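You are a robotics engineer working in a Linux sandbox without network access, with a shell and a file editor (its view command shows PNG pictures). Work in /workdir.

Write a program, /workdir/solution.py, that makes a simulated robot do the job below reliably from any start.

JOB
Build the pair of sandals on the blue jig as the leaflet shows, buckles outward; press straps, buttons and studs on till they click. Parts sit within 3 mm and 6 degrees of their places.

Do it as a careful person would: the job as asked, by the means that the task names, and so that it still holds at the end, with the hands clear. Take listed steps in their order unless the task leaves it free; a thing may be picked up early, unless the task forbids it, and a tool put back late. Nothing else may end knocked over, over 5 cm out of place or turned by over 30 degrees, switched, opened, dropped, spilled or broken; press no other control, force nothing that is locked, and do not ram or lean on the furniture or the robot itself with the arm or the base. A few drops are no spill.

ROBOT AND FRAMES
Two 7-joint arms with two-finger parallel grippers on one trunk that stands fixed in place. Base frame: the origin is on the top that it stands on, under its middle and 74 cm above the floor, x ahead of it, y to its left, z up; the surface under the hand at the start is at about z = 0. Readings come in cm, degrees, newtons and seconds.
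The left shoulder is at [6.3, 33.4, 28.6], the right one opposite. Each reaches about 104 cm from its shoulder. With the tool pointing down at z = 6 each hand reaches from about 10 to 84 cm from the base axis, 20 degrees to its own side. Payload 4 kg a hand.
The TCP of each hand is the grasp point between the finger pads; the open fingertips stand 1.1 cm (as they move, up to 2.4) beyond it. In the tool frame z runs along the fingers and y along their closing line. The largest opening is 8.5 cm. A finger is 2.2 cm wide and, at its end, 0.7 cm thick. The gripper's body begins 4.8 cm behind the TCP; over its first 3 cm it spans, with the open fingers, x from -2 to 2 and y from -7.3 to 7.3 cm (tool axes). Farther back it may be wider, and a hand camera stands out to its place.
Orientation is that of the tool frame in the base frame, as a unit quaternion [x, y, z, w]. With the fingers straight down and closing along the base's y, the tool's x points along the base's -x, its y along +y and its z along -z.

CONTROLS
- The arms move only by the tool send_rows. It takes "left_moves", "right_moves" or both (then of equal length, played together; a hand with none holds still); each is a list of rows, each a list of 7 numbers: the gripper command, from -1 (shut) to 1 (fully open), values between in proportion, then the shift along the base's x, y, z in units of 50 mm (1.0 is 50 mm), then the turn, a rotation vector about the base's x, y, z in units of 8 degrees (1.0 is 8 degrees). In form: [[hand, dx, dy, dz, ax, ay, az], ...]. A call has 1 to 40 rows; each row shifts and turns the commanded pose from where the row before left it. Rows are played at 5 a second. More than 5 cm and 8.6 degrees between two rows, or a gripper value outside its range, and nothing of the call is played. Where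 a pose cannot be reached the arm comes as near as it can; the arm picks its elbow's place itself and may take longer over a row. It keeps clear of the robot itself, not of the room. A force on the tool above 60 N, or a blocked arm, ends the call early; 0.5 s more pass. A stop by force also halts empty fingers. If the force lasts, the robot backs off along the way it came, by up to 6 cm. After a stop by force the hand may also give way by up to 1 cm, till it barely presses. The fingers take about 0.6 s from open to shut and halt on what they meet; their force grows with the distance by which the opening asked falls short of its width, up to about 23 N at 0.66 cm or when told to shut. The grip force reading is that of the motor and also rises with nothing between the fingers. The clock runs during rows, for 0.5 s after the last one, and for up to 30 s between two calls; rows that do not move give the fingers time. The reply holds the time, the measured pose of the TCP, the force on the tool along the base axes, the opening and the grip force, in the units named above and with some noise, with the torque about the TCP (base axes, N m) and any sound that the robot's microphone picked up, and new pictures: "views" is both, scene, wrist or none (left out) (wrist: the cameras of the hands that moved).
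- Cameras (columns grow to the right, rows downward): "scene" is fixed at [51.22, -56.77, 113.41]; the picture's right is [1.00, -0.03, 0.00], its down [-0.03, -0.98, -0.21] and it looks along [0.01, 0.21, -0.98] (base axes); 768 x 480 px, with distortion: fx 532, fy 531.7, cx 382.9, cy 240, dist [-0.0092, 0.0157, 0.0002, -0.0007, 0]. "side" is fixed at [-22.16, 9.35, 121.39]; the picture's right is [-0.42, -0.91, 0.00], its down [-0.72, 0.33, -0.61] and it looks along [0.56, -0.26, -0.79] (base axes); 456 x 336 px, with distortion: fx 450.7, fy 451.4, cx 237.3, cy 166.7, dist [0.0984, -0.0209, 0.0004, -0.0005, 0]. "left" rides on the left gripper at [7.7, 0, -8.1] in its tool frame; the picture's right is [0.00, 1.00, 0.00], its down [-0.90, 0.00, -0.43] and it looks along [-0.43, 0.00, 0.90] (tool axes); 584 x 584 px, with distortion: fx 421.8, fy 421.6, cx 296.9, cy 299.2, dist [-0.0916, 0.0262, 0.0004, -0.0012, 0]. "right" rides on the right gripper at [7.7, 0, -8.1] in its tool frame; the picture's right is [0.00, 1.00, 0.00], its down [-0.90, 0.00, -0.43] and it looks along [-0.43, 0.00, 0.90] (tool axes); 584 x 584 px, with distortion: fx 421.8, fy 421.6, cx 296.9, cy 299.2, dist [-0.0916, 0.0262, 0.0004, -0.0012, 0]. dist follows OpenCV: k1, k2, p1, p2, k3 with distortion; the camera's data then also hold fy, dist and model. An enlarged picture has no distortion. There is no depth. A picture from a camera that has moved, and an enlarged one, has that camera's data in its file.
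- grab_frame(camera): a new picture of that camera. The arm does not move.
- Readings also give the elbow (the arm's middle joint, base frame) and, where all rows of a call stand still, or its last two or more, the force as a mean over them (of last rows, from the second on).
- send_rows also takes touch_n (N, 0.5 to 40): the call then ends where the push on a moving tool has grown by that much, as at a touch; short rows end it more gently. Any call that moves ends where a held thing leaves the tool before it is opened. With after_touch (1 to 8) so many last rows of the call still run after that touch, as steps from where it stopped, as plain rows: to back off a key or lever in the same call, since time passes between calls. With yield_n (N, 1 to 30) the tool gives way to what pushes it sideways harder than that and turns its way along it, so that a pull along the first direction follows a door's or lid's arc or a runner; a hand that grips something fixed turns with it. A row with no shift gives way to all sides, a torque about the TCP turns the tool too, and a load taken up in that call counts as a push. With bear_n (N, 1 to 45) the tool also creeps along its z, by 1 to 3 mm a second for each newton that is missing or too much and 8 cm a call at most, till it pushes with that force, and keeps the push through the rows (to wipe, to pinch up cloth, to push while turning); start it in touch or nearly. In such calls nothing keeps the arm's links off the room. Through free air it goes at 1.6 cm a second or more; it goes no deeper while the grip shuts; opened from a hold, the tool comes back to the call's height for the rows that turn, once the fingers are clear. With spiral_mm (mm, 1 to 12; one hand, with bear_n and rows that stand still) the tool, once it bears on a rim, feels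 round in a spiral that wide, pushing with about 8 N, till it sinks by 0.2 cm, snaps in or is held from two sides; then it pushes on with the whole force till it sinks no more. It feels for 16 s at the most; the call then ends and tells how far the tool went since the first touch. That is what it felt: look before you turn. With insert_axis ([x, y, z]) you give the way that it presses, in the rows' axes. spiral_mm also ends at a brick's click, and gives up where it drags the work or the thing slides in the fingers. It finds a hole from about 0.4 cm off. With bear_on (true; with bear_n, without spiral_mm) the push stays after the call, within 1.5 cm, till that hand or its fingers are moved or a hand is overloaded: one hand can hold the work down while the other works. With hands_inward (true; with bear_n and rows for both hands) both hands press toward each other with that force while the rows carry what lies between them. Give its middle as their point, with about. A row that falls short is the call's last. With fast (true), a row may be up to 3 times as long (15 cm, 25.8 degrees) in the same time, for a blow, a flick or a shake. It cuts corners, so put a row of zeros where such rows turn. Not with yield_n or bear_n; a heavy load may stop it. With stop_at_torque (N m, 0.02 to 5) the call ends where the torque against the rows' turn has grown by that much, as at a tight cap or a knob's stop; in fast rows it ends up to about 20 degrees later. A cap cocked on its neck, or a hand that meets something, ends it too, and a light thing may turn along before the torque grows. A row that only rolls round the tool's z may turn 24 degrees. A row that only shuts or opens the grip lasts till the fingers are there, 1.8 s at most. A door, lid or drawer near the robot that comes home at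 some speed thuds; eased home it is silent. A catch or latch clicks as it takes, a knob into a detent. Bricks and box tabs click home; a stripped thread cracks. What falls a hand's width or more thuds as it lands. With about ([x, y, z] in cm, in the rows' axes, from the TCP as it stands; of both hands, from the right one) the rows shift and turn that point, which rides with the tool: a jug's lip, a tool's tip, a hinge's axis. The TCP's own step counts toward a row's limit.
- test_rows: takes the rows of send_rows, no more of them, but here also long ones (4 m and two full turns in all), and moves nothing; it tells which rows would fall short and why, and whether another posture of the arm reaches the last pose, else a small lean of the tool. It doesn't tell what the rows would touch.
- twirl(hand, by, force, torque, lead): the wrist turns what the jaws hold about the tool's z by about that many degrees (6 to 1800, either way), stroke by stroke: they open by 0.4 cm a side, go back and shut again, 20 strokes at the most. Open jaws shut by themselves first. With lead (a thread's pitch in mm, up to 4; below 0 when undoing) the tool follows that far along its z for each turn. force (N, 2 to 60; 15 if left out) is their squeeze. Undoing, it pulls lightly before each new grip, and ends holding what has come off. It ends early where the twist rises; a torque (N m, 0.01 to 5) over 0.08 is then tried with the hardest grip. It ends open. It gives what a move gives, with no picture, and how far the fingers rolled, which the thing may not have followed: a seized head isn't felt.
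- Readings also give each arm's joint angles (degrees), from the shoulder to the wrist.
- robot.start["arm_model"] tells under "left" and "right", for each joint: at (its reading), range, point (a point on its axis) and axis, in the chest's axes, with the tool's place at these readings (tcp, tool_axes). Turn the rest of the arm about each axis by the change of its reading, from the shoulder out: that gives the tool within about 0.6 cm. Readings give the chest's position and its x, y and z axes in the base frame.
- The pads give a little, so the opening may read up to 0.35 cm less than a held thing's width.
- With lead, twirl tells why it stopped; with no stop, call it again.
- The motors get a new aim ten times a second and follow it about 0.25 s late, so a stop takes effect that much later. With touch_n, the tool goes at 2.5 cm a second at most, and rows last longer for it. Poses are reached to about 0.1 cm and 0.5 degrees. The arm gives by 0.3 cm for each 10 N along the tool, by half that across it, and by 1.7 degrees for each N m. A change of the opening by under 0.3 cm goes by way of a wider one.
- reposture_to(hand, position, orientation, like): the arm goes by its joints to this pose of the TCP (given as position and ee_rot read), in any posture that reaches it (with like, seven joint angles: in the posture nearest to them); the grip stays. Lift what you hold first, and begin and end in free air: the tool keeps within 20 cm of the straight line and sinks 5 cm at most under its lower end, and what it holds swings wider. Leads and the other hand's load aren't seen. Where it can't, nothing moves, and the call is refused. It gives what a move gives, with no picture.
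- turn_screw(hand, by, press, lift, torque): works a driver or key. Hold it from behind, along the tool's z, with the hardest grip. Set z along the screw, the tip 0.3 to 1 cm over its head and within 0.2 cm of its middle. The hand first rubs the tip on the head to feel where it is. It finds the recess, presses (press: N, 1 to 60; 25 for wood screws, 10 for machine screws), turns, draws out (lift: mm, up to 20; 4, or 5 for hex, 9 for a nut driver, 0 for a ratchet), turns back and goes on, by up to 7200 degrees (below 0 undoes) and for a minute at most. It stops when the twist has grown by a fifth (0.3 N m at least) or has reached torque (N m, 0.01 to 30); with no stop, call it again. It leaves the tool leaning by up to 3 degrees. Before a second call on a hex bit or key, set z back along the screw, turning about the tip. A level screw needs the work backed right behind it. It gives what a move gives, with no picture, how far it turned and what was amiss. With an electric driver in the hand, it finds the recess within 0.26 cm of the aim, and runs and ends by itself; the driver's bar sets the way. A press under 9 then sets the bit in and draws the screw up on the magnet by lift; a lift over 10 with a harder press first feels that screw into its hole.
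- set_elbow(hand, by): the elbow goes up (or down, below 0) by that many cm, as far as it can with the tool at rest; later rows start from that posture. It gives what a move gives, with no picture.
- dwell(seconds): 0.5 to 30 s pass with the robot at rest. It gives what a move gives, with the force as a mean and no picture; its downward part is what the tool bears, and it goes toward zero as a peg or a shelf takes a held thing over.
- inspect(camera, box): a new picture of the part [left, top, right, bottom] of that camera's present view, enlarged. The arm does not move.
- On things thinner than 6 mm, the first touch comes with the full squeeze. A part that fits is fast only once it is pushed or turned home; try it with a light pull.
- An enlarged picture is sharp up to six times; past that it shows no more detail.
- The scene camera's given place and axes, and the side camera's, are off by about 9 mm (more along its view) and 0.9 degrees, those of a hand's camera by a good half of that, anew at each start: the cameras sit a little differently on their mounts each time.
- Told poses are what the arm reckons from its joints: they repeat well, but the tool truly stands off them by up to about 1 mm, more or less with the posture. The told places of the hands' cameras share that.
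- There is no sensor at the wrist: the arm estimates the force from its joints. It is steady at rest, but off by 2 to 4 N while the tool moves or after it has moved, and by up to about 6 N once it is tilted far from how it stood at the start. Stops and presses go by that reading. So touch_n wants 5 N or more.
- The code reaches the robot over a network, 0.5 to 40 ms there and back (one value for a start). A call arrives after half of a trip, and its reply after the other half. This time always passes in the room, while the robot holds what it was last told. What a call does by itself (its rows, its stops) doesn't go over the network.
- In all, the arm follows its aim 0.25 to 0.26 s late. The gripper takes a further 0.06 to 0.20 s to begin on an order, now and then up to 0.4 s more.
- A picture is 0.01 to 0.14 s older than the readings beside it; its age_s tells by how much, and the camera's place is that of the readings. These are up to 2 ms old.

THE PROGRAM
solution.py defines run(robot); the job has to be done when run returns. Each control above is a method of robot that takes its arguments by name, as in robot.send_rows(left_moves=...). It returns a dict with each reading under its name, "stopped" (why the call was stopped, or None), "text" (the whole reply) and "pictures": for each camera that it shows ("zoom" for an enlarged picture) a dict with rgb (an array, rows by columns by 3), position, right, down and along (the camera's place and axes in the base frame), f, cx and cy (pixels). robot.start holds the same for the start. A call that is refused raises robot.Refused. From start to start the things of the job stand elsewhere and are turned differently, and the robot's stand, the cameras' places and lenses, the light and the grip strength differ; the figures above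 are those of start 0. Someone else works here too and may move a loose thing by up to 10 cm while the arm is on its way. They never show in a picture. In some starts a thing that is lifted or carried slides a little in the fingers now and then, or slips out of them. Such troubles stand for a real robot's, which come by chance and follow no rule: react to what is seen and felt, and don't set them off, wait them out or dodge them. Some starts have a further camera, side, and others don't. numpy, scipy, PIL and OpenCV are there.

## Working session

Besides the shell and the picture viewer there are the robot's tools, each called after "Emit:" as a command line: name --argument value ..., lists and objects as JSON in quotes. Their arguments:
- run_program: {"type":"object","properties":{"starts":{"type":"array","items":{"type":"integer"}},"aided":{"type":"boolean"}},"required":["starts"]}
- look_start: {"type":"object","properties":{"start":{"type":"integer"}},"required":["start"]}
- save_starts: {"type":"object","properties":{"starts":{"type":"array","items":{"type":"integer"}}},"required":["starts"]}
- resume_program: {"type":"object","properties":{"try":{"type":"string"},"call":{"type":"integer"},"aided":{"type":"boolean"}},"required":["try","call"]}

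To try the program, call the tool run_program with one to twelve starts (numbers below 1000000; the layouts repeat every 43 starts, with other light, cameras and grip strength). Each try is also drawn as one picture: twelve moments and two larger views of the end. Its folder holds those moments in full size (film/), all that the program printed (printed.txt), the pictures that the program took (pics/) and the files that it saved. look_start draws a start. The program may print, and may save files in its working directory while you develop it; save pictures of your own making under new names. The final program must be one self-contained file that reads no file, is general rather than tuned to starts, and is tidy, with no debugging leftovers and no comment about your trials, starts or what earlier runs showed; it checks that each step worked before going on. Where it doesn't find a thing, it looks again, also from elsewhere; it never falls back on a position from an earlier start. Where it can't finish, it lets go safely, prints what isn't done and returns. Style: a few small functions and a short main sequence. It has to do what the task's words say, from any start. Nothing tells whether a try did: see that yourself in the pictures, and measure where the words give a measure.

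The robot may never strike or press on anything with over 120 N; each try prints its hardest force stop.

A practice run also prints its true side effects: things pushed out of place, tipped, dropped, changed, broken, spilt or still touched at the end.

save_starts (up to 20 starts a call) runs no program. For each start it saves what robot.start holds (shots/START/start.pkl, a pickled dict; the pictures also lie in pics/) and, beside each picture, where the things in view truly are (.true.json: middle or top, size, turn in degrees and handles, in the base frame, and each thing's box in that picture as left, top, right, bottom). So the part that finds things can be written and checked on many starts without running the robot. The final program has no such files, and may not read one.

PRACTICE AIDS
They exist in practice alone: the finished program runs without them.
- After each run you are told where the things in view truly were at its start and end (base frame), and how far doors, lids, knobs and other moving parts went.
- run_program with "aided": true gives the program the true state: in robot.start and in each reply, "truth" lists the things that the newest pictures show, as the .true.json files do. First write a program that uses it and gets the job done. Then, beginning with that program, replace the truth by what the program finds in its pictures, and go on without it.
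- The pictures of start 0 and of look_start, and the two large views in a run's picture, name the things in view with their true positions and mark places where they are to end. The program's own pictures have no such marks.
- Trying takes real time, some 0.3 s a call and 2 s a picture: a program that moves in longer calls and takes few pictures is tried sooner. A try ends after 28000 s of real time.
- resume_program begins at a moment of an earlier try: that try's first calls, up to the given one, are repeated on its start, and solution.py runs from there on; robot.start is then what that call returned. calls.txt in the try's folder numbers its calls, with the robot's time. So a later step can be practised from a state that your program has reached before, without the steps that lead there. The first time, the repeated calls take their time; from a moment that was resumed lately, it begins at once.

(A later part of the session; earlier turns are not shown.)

```bash
cd /workdir && cat src/c_arm.py src/d_bench.py
```

```text
# ---------------------------------------------------------------- the arms

UPPER_ARM, FOREARM, HAND = 42.08, 31.43, 30.95
JOINT_LOW = np.array([-105, -40, -180, 8, -165, -113, -168])
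JOINT_HIGH = np.array([105, 115, 180, 142, 165, 113, 168])
REST = np.array([0, 0, 0, 62, 0, 110, 0])
STAGE = np.array([25, 40, 25, 60, 20, 40, 45])      # how far the joints go at a time with a load
WIDE_OPEN = 8.5


def fingertip(gap):
    """How far the fingertips stand beyond the TCP."""
    return np.sqrt(5.75 ** 2 - (gap / 2 - 0.55) ** 2) - 3.3


def finger_blocks(gap):
    """Pads, their backing and the knuckles, in the tool frame."""
    tip, inner = fingertip(gap), gap / 2
    one = [block((-1.1, inner, tip - 3.75), (1.1, inner + 0.7, tip)),
           block((-1.1, inner + 0.3, tip - 4.2), (1.1, inner + 1.4, tip - 0.65)),
           block((-1.9, inner + 0.3, -7.8), (1.9, inner + 3.1, tip - 4.2))]
    return one + [piece * [1, -1, 1] for piece in one]


@lru_cache(maxsize=None)
def hand_points(gap):
    """Points all over the hand, in the tool frame, and the room that each wants around it."""
    body = [block((-2, -6.3, -9.5), (2, 6.3, -4.8)), block((-5.2, -3.8, -17), (4, 3.8, -8)),
            block((6.4, -2.2, -11.3), (9.8, 2.2, -8)), block((4, -4.5, -16.3), (7.8, 4.5, -13.5))]
    rows = []
    for pieces, spacing, room in ((finger_blocks(gap), 1.2, 0.3), (body, 2.5, 0.8)):
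        for piece in pieces:
            ticks = [np.linspace(a, b, int((b - a) / spacing) + 2) for a, b in zip(piece.min(0), piece.max(0))]
            rows += [(*point, room) for point in product(*ticks)]
    return np.array(rows)


class Arm:
    """One arm with its gripper and camera."""

    def __init__(self, robot, name):
        self.robot, self.name, self.reply = robot, name, robot.start
        side = 1 if name == 'left' else -1
        self.signs = np.array([-side, 1, side, 1, side, 1, side])
        self.shoulder = np.array([6, 33 * side, 28.57])
        self.lens = robot.start['pictures'][name]
        self.offset = origin(self.tool) - origin(View(self.lens).tool)
        self.mount, self.gains = CAMERA_MOUNT, None
        self.aim, self.opening = self.tool, WIDE_OPEN       # as last commanded
        self.berth = -12 * side                             # the first joint's angle while it waits
        self.load = None                                    # the held part, in the tool frame
        self.clicks = 0                                     # joints heard to snap, less those heard to pop

    def reading(self, key):
        return np.array(self.reply[f'{self.name}_{key}'], float)

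    @property
    def tool(self):
        return frame(self.reading('position'), Rotation.from_quat(self.reading('ee_rot')).as_rotvec(degrees=True))

    @property
    def gap(self):
        return float(np.clip(self.reading('finger_gap'), 0, WIDE_OPEN))

    @property
    def joints(self):
        return self.reading('joint angles') * self.signs

    @property
    def parked(self):
        """The raised posture in which the arm waits."""
        return np.r_[self.berth, REST[1:6], np.clip(self.joints[6], -150, 150)]

    @property
    def empty(self):
        return self.gap < 0.15 or 'left the tool' in str(self.reply['stopped'])

    def posture(self, tool):
        """The joint angles for a tool pose with the elbow up, or None where it is out of reach."""
        wrist = apply(tool, -HAND * Z) - self.shoulder
        bend = np.arccos(np.clip((wrist @ wrist - UPPER_ARM ** 2 - FOREARM ** 2) / (2 * UPPER_ARM * FOREARM), -1, 1))
        pitch = np.arccos(unit(wrist)[2]) - np.arctan2(FOREARM * np.sin(bend), UPPER_ARM + FOREARM * np.cos(bend))
        swing, pitch, bend = np.degrees([np.arctan2(wrist[1], wrist[0]), pitch, bend])
        rest = frame(turn=-(pitch + bend) * Y) @ frame(turn=-swing * Z) @ tool
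        twist, nod, roll = np.degrees([np.arctan2(rest[1, 2], rest[0, 2]), np.arccos(np.clip(rest[2, 2], -1, 1)),
                                       np.arctan2(-rest[2, 1], rest[2, 0])])
        if abs(twist) > 110:
            twist, nod, roll = twist % 360 - 180, -nod, roll % 360 - 180
        joints = np.array([swing, pitch, 0, bend, twist, nod, roll])
        return joints if np.all((joints > JOINT_LOW) & (joints < JOINT_HIGH)) else None

    def skeleton(self, joints):
        """The tool pose at these joint angles, and balls (place, radius) that cover the links."""
        link, places = frame(self.shoulder), [self.shoulder * [1, 1, 0], self.shoulder]
        for k, length in enumerate((UPPER_ARM, FOREARM, HAND / 2)):
            link = link @ frame(turn=joints[2 * k] * Z) @ frame(turn=joints[2 * k + 1] * Y) @ frame(length * Z)
            places.append(origin(link))
        balls = np.vstack([np.linspace(a, b, 8) for a, b in zip(places, places[1:])])
        return link @ frame(HAND / 2 * Z, (joints[6] + 180) * Z), np.c_[balls, np.repeat([5, 6.5, 6, 5], 8)]

    def note(self, reply, aim):
        """Take in the reply to a move; True if the move ran to its end."""
        self.reply, heard = reply, str(reply.get('heard', ''))
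        arrived = not reply['stopped'] and 'out of reach' not in reply['text']
        self.aim = aim if arrived else self.tool
        self.clicks += heard.count('snap') - heard.count('pop')
        if self.load and self.empty:
            raise Setback(f'the {self.load.shape.name} slipped out of the fingers')
        return arrived

    def swing(self, joints, halvings=1):
        """Go by the joints to this posture; True if nothing stopped it."""
        tool, _ = self.skeleton(joints)
        try:
            reply = self.robot.reposture_to(
                hand=self.name, position=origin(tool).tolist(), like=(joints * self.signs).tolist(),
                orientation=Rotation.from_matrix(tool[:3, :3]).as_quat().tolist())
        except self.robot.Refused as refusal:
            if halvings == 0:
                raise Setback(f'the {self.name} arm finds no way') from refusal
            return all(self.swing(stop, halvings - 1) for stop in ((self.joints + joints) / 2, joints))
        return self.note(reply, tool)

    def slide(self, *goals, pace=2.0, **options):
        """Go straight from one tool pose to the next, by at most pace cm a row; True if nothing stopped it."""
        steps = []
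        for start, goal in zip((self.aim, *goals), goals):
            way = np.r_[origin(goal) - origin(start), turn_of(goal @ inv(start))]
            count = int(max(norm(way[:3]) / pace, norm(way[3:]) / 7)) + 1
            steps += [way / count / [5, 5, 5, 8, 8, 8]] * count
        rows = np.insert(steps + [np.zeros(6)], 0, 2 * self.opening / WIDE_OPEN - 1, axis=1).tolist()
        return all(self.note(self.robot.send_rows(**{f'{self.name}_moves': rows[k:k + 40]}, **options), goals[-1])
                   for k in range(0, len(rows), 40))

    def glide(self, joints):
        """Like swing, but slowly; in short stages, as the elbow drifts sideways during rows."""
        way = np.linspace(self.joints, joints, 2 * int((abs(joints - self.joints) / STAGE).max()) + 3)
        for halfway, stop in zip(way[1::2], way[2::2]):
            self.slide(self.skeleton(halfway)[0], self.skeleton(stop)[0])
            if self.reply['stopped'] or not self.swing(stop):
                return False
        return True

    def lower(self, depth, touch):
        """Go slowly straight down, till the push has grown by touch newtons."""
        start = self.aim
        self.slide(raised(start, -depth), pace=0.15, touch_n=touch)
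        if "row's line" in str(self.reply['stopped']):
            self.aim = raised(start, (self.tool - start)[2, 3])

    def press(self, done, limit):
        """Push down little by little till done() or the push reaches the limit, then ease off."""
        for _ in range(16):
            if done() or self.reading('contact_force')[2] > limit:
                break
            self.lower(0.09, 20)
        self.ease_off()

    def ease_off(self):
        self.slide(raised(self.aim, (self.tool - self.aim)[2, 3]))

    def open_to(self, opening):
        self.opening = min(opening, WIDE_OPEN)
        self.slide(self.aim)

    def picture(self, point, width):
        """A view from the hand's camera of about this width around a point."""
        lens, side = self.lens, len(self.lens['rgb'])
        local = apply(inv(self.tool @ self.mount), point)
        ray = local[:2] / local[2]
        middle = [lens['cx'], lens['cy']] + lens['f'] * ray * (1 + lens['dist'][0] * min(ray @ ray, 1))
        size = int(np.clip(lens['f'] * width / local[2], side / 6, side))
        left, top = np.clip(middle - size / 2, 0, side - size).astype(int).tolist()
        reply = self.robot.inspect(camera=self.name, box=[left, top, left + size, top + size])
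        view = View(reply['pictures']['zoom'], self)
        self.gains = view.gains
        return view


# ---------------------------------------------------------------- the workbench

POLE = [Thing(Shape('camera pole', 'black', [block(low, high)]), np.eye(4)) for low, high in (
    ((-4.3, -4.3, 0), (4.3, 4.3, 5)), ((-3, -3, 0), (3, 3, 10)),
    ((-11, -2.7, 9), (7.2, 2.7, 12)), ((-3, -2, 12), (2, 2, 100)))]
DICE = np.random.default_rng(0)
CARRY_HEIGHT = 10.5
TIGHTEST = -0.35        # the least room that will do; the balls' radii hold a margin


def room_around(balls, things):
    """How far the balls (place, radius) stay from the boxes round the things; below 0 where they cut in."""
    room = np.inf
    for thing in things if len(balls) else ():
        local = thing.pose[:3, :3].T @ (balls[:, :3] - origin(thing.pose)).T
        low, high = thing.shape.boxes.transpose(1, 2, 0)[..., None]
        beyond = np.maximum(low - local[:, None], local[:, None] - high)
        gaps = norm(np.maximum(beyond, 0), axis=0) + np.minimum(beyond.max(0), 0)
        room = min(room, (gaps - balls[:, 3]).min())
    return room


def balls_of(thing):
    return np.insert(thing.corners[::len(thing.shape.corners) // 80 + 1], 3, 0.3, axis=1)


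def strain(joints):
    """A cost that grows near the joints' limits, with the elbow drawn back and with the wrist straight."""
    spare = np.minimum(joints - JOINT_LOW, JOINT_HIGH - joints)
    return 3 * (np.maximum(12 - spare, 0).sum() + max(-joints[1], 0) + max(15 - abs(joints[5]), 0))


def detours(start, goal):
    """Lists of postures from start to goal: direct, with the arm drawn up more and more, and then at random."""
    def drawn(joints, share, scatter=0):
        toward = (REST - joints) * [0, 1, 1, 1, 1, 1, 0] + DICE.normal(size=7) * scatter * [2, 1, 0, 1, 2, 1, 3]
        return np.clip(joints + share * toward, JOINT_LOW, JOINT_HIGH)

    yield [goal]
    for share in 0.1, 0.25, 0.5, 1:
        yield [drawn((start + goal) / 2, share), goal]
        yield [drawn(start, share), drawn(goal, share), goal]
    for first, second in DICE.uniform(0.1, 1, (80, 2)):
        yield [drawn(start, first, 20), drawn(goal, second, 20), goal]
        yield [drawn(start, first / 2, 30), drawn(start, 1), drawn(goal, 1), drawn(goal, second / 2, 30), goal]


class Bench:
    """Both arms and all that is known to stand around them."""

    def __init__(self, robot):
        self.robot = robot
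        self.arms = [Arm(robot, 'left'), Arm(robot, 'right')]
        self.jig, self.fixtures, self.loose, self.mounted = None, list(POLE), [], []
        self.clutter = np.zeros((0, 3))     # points where the table is not bare
        self.cloth = np.zeros((0, 3))       # those of them that the cloth covers
        self.unmounted = list(PARTS)
        self.bumps = []                     # where the tool was when an arm met something
        self.balked = []                    # pick-ups that failed
        self.upset = set()                  # shapes of which a part may have turned over
        self.tightest = TIGHTEST            # less for a part that cannot be got at otherwise

    @property
    def clicks(self):
        return sum(arm.clicks for arm in self.arms)

    def things(self, *without):
        return [thing for thing in self.loose + self.mounted if thing not in without]

    def shapes(self, colour):
        """What a loose part of this colour can be."""
        return [shape for shape in dict.fromkeys(self.unmounted) if shape.colour == colour]

    def sight(self, view, thing, *extra):
        """What the view shows of one thing among the others."""
        others = [t for t in self.things(thing) if t in self.mounted or t.examined or t.credible]
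        return Sight(view, thing.shape.colour, POLE[:3] + others + list(extra))

    def veil(self, point, eye):
        """A cost for looking at a point across the cloth."""
        return 25 * (norm((self.cloth - point - 6 * unit(eye - point))[:, :2], axis=1) < 3.5).sum()

    def stray(self, points):
        """How far points lie beyond the jig's surroundings, toward the table's edges."""
        return np.maximum(norm((points - self.jig.centre)[..., :2], axis=-1) - 28, 0)

    def other(self, arm):
        return self.arms[arm is self.arms[0]]

    def choose_berth(self, arm):
        """Let an arm wait turned aside if the jig lies before it, as far as the walls allow."""
        before_it = abs(self.jig.centre[1] - arm.shoulder[1]) < 18
        for outward in range(50 if before_it else -12, -60, -10):
            arm.berth = outward * np.sign(arm.shoulder[1])
            if room_around(arm.skeleton(arm.parked)[1][16:], self.fixtures) > 6:
                break

    def clearance(self, arm, joints, gap=WIDE_OPEN, load=None, ignore=()):
        """The least room that the arm, with a load in its tool frame, has to spare in a posture."""
        tool, links = arm.skeleton(joints)
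        hand = hand_points(round(gap, 1))
        hand = np.c_[apply(tool, hand[:, :3]), hand[:, 3]]
        if load:
            hand = np.vstack([hand, balls_of(Thing(load.shape, tool @ load.pose))])
        balls = np.vstack([hand, links[12:]])
        near = [t for t in self.things(*ignore) if norm(origin(t.pose - tool)) < 18 + t.shape.size.max() * 0.7]
        idle = self.other(arm).skeleton(self.other(arm).parked)[1]
        return min(room_around(balls, self.fixtures), room_around(balls[balls[:, 2] < 12] + [0, 0, 0.3, 0], near),
                   (cdist(balls[:, :3], idle[:, :3]) - idle[:, 3] - balls[:, 3:]).min(),
                   cdist(hand[:, :3], links[:12, :3]).min() - 5.3, balls[balls[:, 3] > 0.5, 2].min() - 0.8,
                   *(-0.3 for bump in self.bumps if norm(origin(tool) - bump) < 10))

    def route(self, arm, goal):
        """Postures that lead to the goal past the things in the way."""
        def room_at(joints):
            return self.clearance(arm, joints, arm.gap, arm.load)

        enough = 0.9 * min(1.5, room_at(arm.joints), room_at(goal)) - 0.1
        best_room, best = min(enough, 0) - 0.2, None
        for stops in detours(arm.joints, goal):
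            way = [np.linspace(a, b, int(abs(b - a).max() / 12) + 5) for a, b in zip([arm.joints] + stops, stops)]
            rooms = list(takewhile(lambda room: room > best_room, map(room_at, DICE.permutation(np.vstack(way)))))
            if len(rooms) == sum(map(len, way)):
                best_room, best = min(rooms), stops
            if best_room > enough:
                break
        if best is None:
            raise Setback(f'the {arm.name} arm has no free way')
        return best

    def follow_route(self, arm, goal):
        """Go to a posture, gently with a load. From anything unseen, back off and keep away."""
        for stop in self.route(arm, goal):
            start = arm.joints
            if not (arm.glide if arm.load else arm.swing)(stop):
                self.bumps.append(origin(arm.tool))
                arm.swing(start)
                raise Setback(f'the {arm.name} arm met something')

    def travel(self, arm, joints):
        """Take the arm through free air to a posture, with the other arm out of the way."""
        self.park(self.other(arm))
        self.follow_route(arm, joints)

    def park(self, arm):
        if abs(arm.joints - arm.parked).max() > 8:
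            self.follow_route(arm, arm.parked)

    def effort(self, arm, joints):
        """The cost of going to a posture from where the arms are."""
        idle = self.other(arm)
        return abs(joints - arm.joints).max() + abs(idle.joints - idle.parked).max() + strain(joints)

    def look(self, point, width, distance, dislike, arms=None):
        """Go and look at a point. dislike rates an aim: a pose at the camera with z toward the point."""
        options = []
        for lean, bearing, roll in product((5, 20, 35, 50), range(0, 360, 30), range(0, 360, 30)):
            aim = frame(point, lean * heading(bearing)) @ frame(distance * Z, 180 * heading(roll / 2))
            for arm in arms or self.arms:
                joints = arm.posture(aim @ frame(turn=17 * Y) @ frame(-origin(arm.mount)))
                if joints is not None:
                    options.append((dislike(aim) + self.effort(arm, joints), arm, joints, origin(aim)))
        columns = np.vstack([arm.skeleton(REST)[1][:12, :3] for arm in self.arms])
        for _, arm, joints, eye in sorted(options, key=lambda option: option[0])[:300]:
            ray = np.linspace(point, eye, 20)[2 if width < 40 else 14:]
            in_view = room_around(np.insert(ray, 3, 1.5, axis=1), self.fixtures) > 0 and cdist(ray, columns).min() > 6.5
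            if in_view and self.clearance(arm, joints) > 2.5:
                with suppress(Setback):
                    self.travel(arm, joints)
                    return arm.picture(point, width)
        raise Setback('there is no place to look from')
```

```bash
cd /workdir && cat src/e_know.py
```

```text
# ---------------------------------------------------------------- getting to know the place

def jig_sightings(robot):
    """Places of large blue patches in the first pictures, the likeliest first."""
    patches = []
    for picture in robot.start['pictures'].values():
        view = View(picture)
        patches += [(area, view.on_level(middle, 1)) for _, middle, area in Sight(view, 'blue').blobs()]
    return [place for area, place in sorted(patches, key=lambda patch: -patch[0])
            if area > 30 and place[0] > 12 and norm(place) < 90]


def fit_jig(jig, sight):
    """The jig as one view shows it, allowing for a camera that sits askew."""
    return fit(fit(jig, [sight], (2, 2, 1, 0, 0, 3), 2.0), [sight], (1, 1, 1, 2, 2, 2), 0.4)


def find_jig(bench):
    for place in jig_sightings(bench.robot)[:3] + [40 * heading(a) for a in (0, -45, 45)]:
        view = bench.look(place, 70, 48, lambda aim: 4 * slant(aim))
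        for guess in recognise(Sight(view, 'blue'), [JIG]):
            sight = Sight(view.arm.picture(guess.centre, 34), 'blue')
            jig = max((guess.turned(a * Z) for a in range(0, 360, 90)), key=lambda jig: fit_jig(jig, sight).support)
            if fit_jig(jig, sight).support > 0.4:
                return fit(jig, [sight], ON_TABLE, 1.0)
    raise Setback('the jig is nowhere to be seen')


def jig_views(bench, arm):
    """Views of the jig from near and far, each with the hand turned another way."""
    views = []

    def dislike(aim):
        return 4 * abs(slant(aim) - 20) + 300 * max([0] + [aim[:3, 1] @ view.tool[:3, 1] for view in views])

    for distance in 32, 32, 19, 19, 32, 19:
        views.append(bench.look(bench.jig.centre, 30, distance, dislike, [arm]))
    return views


def calibrate(arm, jig, views):
    """Find how the hand's camera truly sits, and the jig's exact pose."""
    marks = []
    for view in views:
        sight = Sight(view, 'blue')
        seen = fit_jig(jig, sight)
        points, planes, found = sight.edges(seen, 0.1)
        if seen.support > 0.25:
            marks.append((view.tool, apply(inv(seen.pose), points[found]), planes[found] @ view.pose[:3, :3]))
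    if len(marks) < 3:
        raise Setback(f'the {arm.name} camera cannot make out the jig')

    def poses(x):
        return CAMERA_MOUNT @ frame(x[:3], x[3:6]), jig.pose @ frame((*x[6:8], 0), x[8] * Z)

    def misses(x):
        mount, pose = poses(x)
        off = [(apply(inv(tool @ mount) @ pose, points) * planes).sum(1) for tool, points, planes in marks]
        return np.r_[np.concatenate(off), 0.02 * x]

    arm.mount, jig.pose = poses(least_squares(misses, np.zeros(9)).x)


def survey_views(bench, spread=0.5):
    """Views of the table all round the jig; the camera goes this share of the way out from above the jig."""
    views = []
    for x, y in (-36, -17), (-36, 17), (0, 22), (30, 17), (30, -17), (0, -22):
        point, eye = apply(bench.jig.pose, [[x, y, 0], [spread * x, spread * y - 4, 48]])
        views.append(bench.look(point, 60, 50, lambda aim: 10 * norm(origin(aim) - eye)))
    return views


def best_place(views, shape, poses):
    """Of these poses, the one at which the shape's rim best parts its colour from the table's."""
    poses, score = np.array(poses), 0
    for view, side in product(views, (-1, 1)):
        points = (shape.rims[:, :3] + 0.6 * side * shape.rims[:, 3:6]) @ poses[:, :3, :3].transpose(0, 2, 1)
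        shares = sample(view.channel(shape.colour), view.project(points + poses[:, None, :3, 3]))
        if side < 0:
            inside = shares
        else:
            score += np.nansum(np.clip(inside - shares, -0.15, 0.15), axis=1)
    return Thing(shape, poses[score.argmax()])


def find_room(views, jig):
    """The wall behind the jig, the one to its right, and the leaflet that leans between them."""
    back, side = (best_place(views, WALL, [jig.pose @ frame(turn=(bearing + skew) * Z) @ frame(far * Y)
                                           for skew in range(-6, 7) for far in np.arange(30, 60, 0.4)])
                  for bearing in (0, -90))
    feet = product(np.arange(-18, 22, 0.8), np.arange(15, 31, 0.8), range(-6, 7, 2))
    poses = [jig.pose @ frame((x, y, 0.2), skew * Z) @ frame(turn=62 * X) for x, y, skew in feet]
    return [back, side, best_place(views, LEAFLET, poses)]


def plausible(bench, thing):
    """Whether a part could lie there: near the jig, and not within the table, a wall or the leaflet."""
    x, y, _ = apply(inv(bench.jig.pose), thing.centre)
    room = room_around(np.r_[thing.centre, 0][None], bench.fixtures)
    return abs(x) < 66 and abs(y) < 48 and min(room, underside(thing)) > -0.5


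def same_place(thing, other):
    """Whether two sightings are likely to be of one part."""
    apart = norm((other.centre - thing.centre)[:2])
    return other.shape.colour == thing.shape.colour and apart < min(3.5, 0.8 + thing.shape.size[0] / 2)


def take_stock(bench, view, colours):
    """Add the parts that a view shows to the loose ones; of two in one place, the better fit stays."""
    for colour in colours:
        sight = Sight(view, colour, POLE[:3] + bench.mounted + [thing for thing in bench.loose if thing.examined])
        for thing in recognise(sight, bench.shapes(colour)):
            rivals = [other for other in bench.loose if same_place(thing, other) and not other.examined]
            if all(thing.support > rival.support for rival in rivals) and plausible(bench, thing):
                bench.loose = [other for other in bench.loose if other not in rivals] + [thing]


def forget_doubtful(bench):
    bench.loose = [t for t in bench.loose if t.examined or t.support > (0.3 if t.shape.period == 360 else 0.6)]


def find_clutter(bench, views):
    """Note the points round the jig at which no view shows bare table, and which of them the cloth covers."""
    cells, bare, amber = apply(bench.jig.pose, np.mgrid[-60:48:0.5, -45:37:0.5, 0:1].T[0]), False, False
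    for view in views:
        shades = np.nan_to_num(np.log(sample(view.rgb, view.project(cells)) + 0.02), nan=-9)
        grey, shade = np.ptp(shades, axis=2) < 0.17, shades.mean(2)
        even = cv2.morphologyEx(shade, cv2.MORPH_GRADIENT, np.ones((3, 3))) < 0.2
        bare |= grey & even & (abs(shade - np.median(shade[grey & (shade > -3)])) < 0.55)
        tinted = np.uint8(sample(view.channel('amber'), view.project(cells)) > 0.8)
        amber |= cv2.morphologyEx(tinted, cv2.MORPH_OPEN, np.ones((7, 7))) > 0
    bench.clutter, bench.cloth = cells[::2, ::2][~bare[::2, ::2]], cells[::2, ::2][amber[::2, ::2]]
    for thing in bench.loose:
        if thing.pose[2, 3] < 0.5 and thing.support > 0.6:
            offsets = abs(apply(inv(thing.pose), bench.clutter) - thing.shape.centre)
            bench.clutter = bench.clutter[(offsets > thing.shape.size / 2 + 1.5).any(1)]


def get_to_know(bench):
    """Find the jig, the room and the loose parts, and calibrate both hands' cameras."""
    bench.jig = find_jig(bench)
    bench.mounted.append(bench.jig)
    views = survey_views(bench)
    bench.fixtures = POLE + find_room(views, bench.jig)
    for arm in bench.arms:
        bench.choose_berth(arm)
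    for arm in sorted(bench.arms, key=lambda arm: arm is not views[-1].arm):
        calibrate(arm, bench.jig, jig_views(bench, arm))
    bench.fixtures = POLE + find_room(views, bench.jig)
    for view in views:
        take_stock(bench, view, sorted({shape.colour for shape in PARTS}))
    forget_doubtful(bench)
    find_clutter(bench, views)


def face_buckle(bench, thing, views):
    """Turn an arched strap round if its buckle is on the other leg, which takes a view of one leg from outside."""
    across = thing.pose[:3, 0] * np.sign(thing.shape.buckle[0])

    def sideways(camera):
        return unit(origin(camera) - thing.centre) @ across

    view = max(views, key=lambda view: abs(sideways(view.pose)))
    if abs(sideways(view.pose)) < 0.3:
        view = bench.look(thing.centre, 12, 28, lambda aim: 1500 * max(0.5 - abs(sideways(aim)), 0))
    side, pose = np.sign(sideways(view.pose)), fit(thing, [bench.sight(view, thing)], ON_TABLE, 0.4).pose
    spot = thing.shape.buckle * [side, side, 1] + block((0, -0.25, -0.15), (0, 0.25, 0.15))
    bare = np.nanmedian(sample(view.channel('pink'), view.project(apply(pose, spot)))) > 0.4
    if bare == (side > 0):
        thing.pose = thing.pose @ frame(turn=180 * Z)


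def shows_underside(bench, thing):
    """Whether a round part that lies flat shows the sharp edge that only its underside has."""
    view = bench.look(thing.centre, thing.shape.size[0] + 2, 19, lambda aim: 600 * norm(np.cross(aim[:3, 2], thing.pose[:3, 2])))
    pose = fit(thing, [bench.sight(view, thing)], ON_TABLE, 0.3).pose
    face = thing.shape.size[2] * Z * (lean(pose) < 90)
    on, off = (sample(view.rgb, view.project(apply(pose, circle(radius, face, 6)))) for radius in thing.shape.under_edge)
    return np.median((off[:, 1] + 0.05) / (on[:, 1] + 0.05)) < 0.935


def close_view(bench, thing, *earlier):
    """A slanting view of a thing, from another side than the earlier ones."""
    rays = [unit(thing.centre - origin(view.pose)) for view in earlier]

    def dislike(aim):
        end_on = max(0.42 - abs(aim[:3, 2] @ thing.pose[:3, 0]), 0) if thing.shape in ARCHES and not rays else 0
        alike = sum(max(aim[:3, 2] @ ray - 0.8, 0) for ray in rays)
        return 5 * abs(slant(aim) - 30) + 600 * end_on + 2500 * alike + bench.veil(thing.centre, origin(aim))

    return bench.look(thing.centre, norm(thing.shape.size) + 5, 28, dislike)


def settled(thing, sights):
    """The thing laid quite flat, and at its usual height, as far as it is off by no more than a fit may err."""
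    flat = 180 * round(lean(thing.pose) / 180)
    if abs(lean(thing.pose) - flat) < min(25 / norm(thing.shape.size), 6):
        thing = thing.leaning(flat)
        rise = min(np.subtract(thing.shape.levels, underside(thing)), key=abs)
        if 0.01 < abs(rise) < 0.25:
            thing.pose = fit(Thing(thing.shape, raised(thing.pose, rise)), sights, ON_TABLE, 0.3).pose
    return thing


def make_out(bench, sights, guess):
    """The part that two sights show near a guess: as parts are laid out if that fits, or else however it lies."""
    def merit(thing):
        expected = thing in found or thing is askew[-1] and guess.examined
        return thing.support + 0.04 * expected + 0.04 * (lean(thing.pose) < 20) + 0.1 * (thing.shape in bench.upset)

    shapes = bench.shapes(guess.shape.colour)
    found = [fit_both(thing, sights, ON_TABLE, 0.3) for thing in recognise(sights[0], shapes)]
    sure = [thing for thing in found if thing.certain]
    if sure:
        return min(sure, key=lambda thing: norm(thing.centre - guess.centre))
    fallen = [thing for masks in zip(*map(Sight.masks, sights)) for thing in recognise_fallen(sights, masks, shapes)]
    askew = [fit_both(thing, sights, ANYHOW, 0.4) for thing in fallen + [guess]]
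    return settled(max(found + askew, key=merit), sights)


def study(bench, guess):
    """What lies near a guess, and the two sights that show it best; further sides are tried while it half fits."""
    thing, views = guess, [close_view(bench, guess)]
    for _ in range(3):
        views.append(close_view(bench, thing, *views))
        sights = sorted((bench.sight(view, guess) for view in views), key=lambda sight: -sight.support(thing))[:2]
        thing = make_out(bench, sights, thing)
        if thing.certain or thing.support < 0.45:
            break
    return thing, sights


def examine(bench, guess):
    """Look closely at what was seen from afar, and return what is there now."""
    try:
        thing, sights = study(bench, guess)
    finally:
        bench.loose.remove(guess)
    if not (thing.credible and plausible(bench, thing)):
        return None
    if thing.shape in bench.upset and thing.shape.under_edge and abs(thing.pose[2, 2]) > 0.7:
        if shows_underside(bench, thing) != (lean(thing.pose) > 90):
            thing = settled(fit_both(thing.turned(180 * thing.pose[:3, 0]), sights, ANYHOW, 0.4), sights)
    bench.loose = [other for other in bench.loose if not same_place(thing, other)] + [thing]
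    thing.examined = True
    if thing.shape in ARCHES and lean(thing.pose) < 1:
        face_buckle(bench, thing, [sight.view for sight in sights])
    return thing


def locate(bench, shapes):
    """A loose part of one of these shapes, freshly measured. What is gone is sought nearby, then everywhere."""
    colours = {shape.colour for shape in shapes}

    def promise(thing):
        if thing.examined:
            return thing.support + (2 if thing.certain else -2)
        return thing.support if thing.shape in shapes else 0.8 - thing.support

    for spread in None, 0.3, 0.75:
        if spread:
            bench.loose = [thing for thing in bench.loose if thing.certain or thing.shape.colour not in colours]
            for view in survey_views(bench, spread):
                take_stock(bench, view, colours)
        while guesses := [t for t in bench.loose if t.shape in shapes or t.shape.colour in colours and not t.examined]:
            guess = max(guesses, key=promise)
            with suppress(Setback):
                thing = examine(bench, guess)
                if thing and thing.shape in shapes and (thing.certain or guess.examined):
                    forget_doubtful(bench)
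                    return thing
                if guess.examined:
                    take_stock(bench, bench.look(guess.centre, 44, 42, lambda aim: 3 * slant(aim)), colours)
    raise Setback(f'the {shapes[0].name} is nowhere to be seen')
```

```bash
cd /workdir && cat src/f_plan.py
```

```text
# ---------------------------------------------------------------- planning a carry

STEEPEST = 65       # the tool's greatest slant near the table
PLAY = 0.9          # how much wider than a part the fingers open


@dataclass(eq=False)
class Seat:
    """The place where a part belongs."""
    shape: Shape
    base: 'Seat'            # the seat of what it is mounted on; None on the table
    offset: np.ndarray      # its pose on that
    entry: float = 0.0      # how far above the seat it first meets what guides it
    floor: float = 0.0      # how high the surface around it stands above its underside
    clicks: bool = False
    thing: Thing = None     # the part, once it is there

    @property
    def pose(self):
        return self.base.thing.pose @ self.offset if self.base else self.offset


@dataclass
class Reach:
    """One end of a carry: the tool's pose at the part, and the one above it where free air begins."""
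    arm: Arm
    grip: Grip
    hold: np.ndarray        # the tool in the part's frame
    low: np.ndarray
    lift: float             # how far it goes straight up from there
    high: np.ndarray
    joints: np.ndarray
    cost: float
    seat: Seat = None
    grounded: bool = False  # whether the fingertips have to go right down to what the part lies on


def holds(part, grip):
    """The tool poses, in the part's frame, for a grip: either way round, and tilted about the closing line.

    A tilted finger bears with its lower corner, and one that is all but upright with one side of its pad.
    """
    point, depth, up = grip.point, grip.depth, Z
    if lean(part.pose) > 30:
        point, depth, up = point + 0.4 * Z * (lean(part.pose) < 135), min(0.5, part.shape.size[2] / 2), part.pose[2, :3]
    for flip, tilt in product((-90, 90), (0, 1, -1, 10, -10, 20, -20, 30, -30, 37, -37, 43, -43, 50, -50, 58, -58)):
        cos, sin, _ = heading(abs(tilt))
        sunk = depth + min(sin, 0.14)
        behind = sunk * sin / cos
        chord = min(behind + sunk * cos / max(sin, 0.01), 2.2 / cos)
        from_corner = grip.span / 2 + 0.5 if abs(tilt) == 1 else chord / 2 - behind
        hold, side = frame(point, (grip.angle + flip) * Z), np.copysign(1, tilt)
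        hold = hold @ frame(turn=np.degrees(np.arctan2(up @ hold[:3, 0], up[2])) * Y)
        if chord >= grip.span:
            corner = frame((side * from_corner, 0, -sunk), (180 + tilt) * Y)
            yield hold @ corner @ frame((1.1 * side, 0, -fingertip(grip.width)))


def fouls(shape, grip, hold):
    """Whether some other piece of the part is in the fingers' way."""
    x, y, z = apply(inv(hold), shape.corners).T
    return np.any((abs(x) < 1.1) & (abs(abs(y) - grip.width / 2 - 1.3) < 0.7) & (z < fingertip(grip.width)))


def lowest_tip(tool, gap):
    return apply(tool, np.vstack(finger_blocks(gap)))[:, 2].min()


def reach_for(bench, arm, part, grip, hold, lift, ignore):
    """How the arm gets to a part in this hold and away with it, straight up at first; None if it cannot."""
    low, load = part.pose @ hold, Thing(part.shape, inv(hold))
    joints = arm.posture(low)
    if joints is None or slant(low) > STEEPEST:
        return None
    room = bench.clearance(arm, joints, min(grip.width + PLAY, WIDE_OPEN), ignore=ignore)
    start = raised(low, lift)
    back = low[:3, 2] / low[2, 2] * max(CARRY_HEIGHT - underside(part) - lift, 1.5)
    rises = sorted((back, back + 6 * unit(part.centre * [1, 1, 0]), back * Z),
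                   key=lambda rise: bench.stray(part.centre + rise) > bench.stray(part.centre) + 2)
    for rise in rises if room > bench.tightest else ():
        way = [arm.posture(frame(share * rise) @ start) for share in (0.25, 0.6, 1)]
        if all(posture is not None for posture in way):
            rooms = [room] + [bench.clearance(arm, posture, grip.width, load, ignore) for posture in way]
            rooms.append(bench.clearance(arm, way[-1], ignore=ignore) - 0.3)
            if min(rooms) > bench.tightest and min(rooms[-2:]) > TIGHTEST:
                cost = 5 * max(slant(low), 2 * slant(low) - 48) + strain(joints) + strain(way[-1])
                cost += 150 * max(1.2 - min(rooms), 0) ** 2
                return Reach(arm, grip, hold, low, lift, frame(rise) @ start, way[-1], cost)
    return None


def tip_left(shape, hold):
    """How far a part in this hold is still tipped over when it is laid down, to settle as upright as can be."""
    limit = 59 if hold[2, 0] > 0 else 44        # the camera needs room when it is underneath
    least = 89 if shape.period == 30 else 72    # from less, a round part rocks over onto its crown
    return max(slant(hold) - limit - 5, least) if slant(hold) > limit else 0


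def drawback(shape, grip, hold):
    """A cost for a hold that is second choice or leaves the part tipped over."""
    tip = tip_left(shape, hold)
    return grip.risk + 40 * (0.5 < slant(hold) < 2) + 16 * tip + 3 * max(tip - 80, 0) ** 2


def doubt(bench, reach):
    """A cost for clutter under the fingertips or before the camera, and for being like pick-ups that failed here."""
    width, low = reach.grip.width, reach.low
    tips = apply(low, [(0, side * (width / 2 + PLAY), fingertip(width)) for side in (1, -1)])
    likeness = [(low[:3, 1] @ old.low[:3, 1]) ** 2 * (width == old.grip.width)
                + (reach.arm is old.arm and abs(reach.joints - old.joints).max() < 40)
                for old in bench.balked if norm(origin(low - old.low)) < 3]
    veil = bench.veil(tips.mean(0), origin(low @ CAMERA_MOUNT))
    return 20 * (cdist(tips, bench.clutter) < 1.6).sum() + veil / 2 + 300 * sum(likeness)


def pick_ups(bench, part, grips, ignore):
    """All the ways to pick a part up as it lies, the most promising first."""
    on_rest = len(part.shape.levels) > 1 and abs(underside(part) - part.shape.levels[0]) < 0.3
    floor = max(underside(part) - 0.7 * on_rest, 0)
    choices = [(drawback(part.shape, grip, hold), grip, hold)
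               for grip in grips if grip.leans[0] <= lean(part.pose) < grip.leans[1] for hold in holds(part, grip)]
    for risk, grip, hold in sorted(choices, key=lambda choice: choice[0] + 5 * slant(part.pose @ choice[2])):
        low = part.pose @ hold
        lack = max(floor + 0.1 - lowest_tip(low, grip.width), 0)
        hold = inv(part.pose) @ raised(low, lack)
        glances_off = part.shape.under_edge and abs(low[2, 1]) > 0.2 and lack > 0
        if lack > (0.3 if lean(part.pose) < 1 else 0.8) or glances_off or fouls(part.shape, grip, hold):
            continue
        for arm in bench.arms:
            if reach := reach_for(bench, arm, part, grip, hold, 1.8, ignore):
                cost = reach.cost + risk + doubt(bench, reach) + bench.effort(arm, reach.joints) / 6
                yield replace(reach, cost=cost, grounded=lack > 0)


def set_downs(bench, pick, seat, ignore):
    """All the ways to put a part that is held like this into a seat."""
    if seat.base:
        level = seat.pose[2, 3] + seat.floor + 0.7
        ignore = ignore + [seat.base.thing] + [t for t in bench.mounted if t.pose[2, 3] + t.shape.size[2] < level]
    for spin in range(0, 360, seat.shape.period if seat.base else 360):
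        part = Thing(seat.shape, seat.pose @ frame(turn=spin * Z))
        short = max(underside(part) + seat.floor - lowest_tip(part.pose @ pick.hold, pick.grip.width), 0)
        if short < (0.1 if seat.base else 1.5):
            if reach := reach_for(bench, pick.arm, part, pick.grip, pick.hold, seat.entry + short + 1, ignore):
                swing = abs(reach.joints - pick.joints).max()
                yield replace(reach, seat=seat, cost=reach.cost + 200 * short + swing / 5 + 15 * bench.stray(part.centre))


def best_carry(bench, part, seat, ignore):
    """The cheapest way for an upright part into a seat, as cost, pick-up and set-down."""
    best = np.inf, None, None
    for pick in pick_ups(bench, part, [grip for grip in part.shape.grips if grip.mounts], ignore):
        if 5 * slant(pick.low) + pick.grip.risk + 30 > best[0]:
            break
        if pick.cost + 5 * slant(pick.low) + 25 < best[0]:
            for put in set_downs(bench, pick, seat, ignore):
                best = min(best, (pick.cost + put.cost, pick, put), key=itemgetter(0))
    return best


def free_spots(bench, part, lie):
    """Seats on the bare table with room for a part that lies like this, the handiest first."""
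    taken = np.vstack([bench.clutter] + [balls_of(thing)[:, :3] for thing in bench.things()]) * [1, 1, 0]
    grid = apply(bench.jig.pose, [(x, y, 0) for x, y in product(range(-38, 39, 2), range(-34, 25, 2))])
    rooms = np.minimum(KDTree(taken).query(grid)[0],
                       [room_around(np.r_[spot + Z, 0][None], [bench.jig] + bench.fixtures) for spot in grid])
    away = cdist(grid[:, :2], [arm.shoulder[:2] for arm in bench.arms])
    merit = np.minimum(rooms, part.shape.size.max() / 2 + 6) - np.maximum(abs(away - 46) - 14, 0).min(1)
    merit = np.where((rooms > part.shape.size[0] / 2 + 2) & (away.min(1) > 16), merit - bench.stray(grid) / 2, -np.inf)
    lying = Thing(part.shape, lie)
    for _ in range(10):
        spot = grid[merit.argmax()]
        for yaw in range(0, 360, 45) if np.isfinite(merit.max()) else ():
            pose = frame(spot, yaw * Z) @ frame(-np.r_[lying.centre[:2], underside(lying)]) @ lie
            there = Thing(part.shape, pose)
            if min(room_around(np.insert(taken, 3, 0, axis=1), [there]), room_around(balls_of(there), [bench.jig])) > 2:
                yield Seat(part.shape, None, pose)
        merit[norm(grid - spot, axis=1) < 10] = -np.inf


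def onward_cost(bench, part, seat, ignore):
    """What it takes to go on with a part that is laid down like this; one that is tipped settles on its side."""
    if lean(part.pose) < 1:
        return best_carry(bench, part, seat, ignore)[0] if seat else 0
    picks = pick_ups(bench, part.leaning(90), part.shape.grips, ignore)
    return next((pick.cost - 150 for pick in picks), np.inf)


def best_stop(bench, part, picks, seat):
    """The cheapest way to a spot from which the part is easier to bring to its seat, as for best_carry."""
    best = np.inf, None, None
    for rank, pick in enumerate(sorted(picks, key=lambda reach: reach.cost)[:24]):
        if best[1] and (rank > 5 or pick.cost + 150 > best[0]):
            break
        lie = frame(turn=tip_left(part.shape, pick.hold) * unit(np.cross(Z, pick.hold[:3, 2])))
        puts = [put for stop in free_spots(bench, part, lie) for put in set_downs(bench, pick, stop, [part])]
        for tried, put in enumerate(sorted(puts, key=lambda reach: reach.cost)):
            if pick.cost + put.cost + 120 + 8 * tried < best[0]:
                onward = onward_cost(bench, Thing(part.shape, put.seat.pose), seat, [part])
                best = min(best, (pick.cost + put.cost + min(onward, 1200), pick, put), key=itemgetter(0))
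    return best


def plan_carry(bench, part, seat=None):
    """Pick-up and set-down of the next carry: into the seat if that can be, or else to a handier spot."""
    cost, pick, put = best_carry(bench, part, seat, [part]) if seat and lean(part.pose) < 1 else (np.inf, None, None)
    if cost > 700:
        picks = islice(pick_ups(bench, part, part.shape.grips, [part]), 80)
        _, pick, put = min((cost - 350, pick, put), best_stop(bench, part, picks, seat), key=itemgetter(0))
    return pick, put
```

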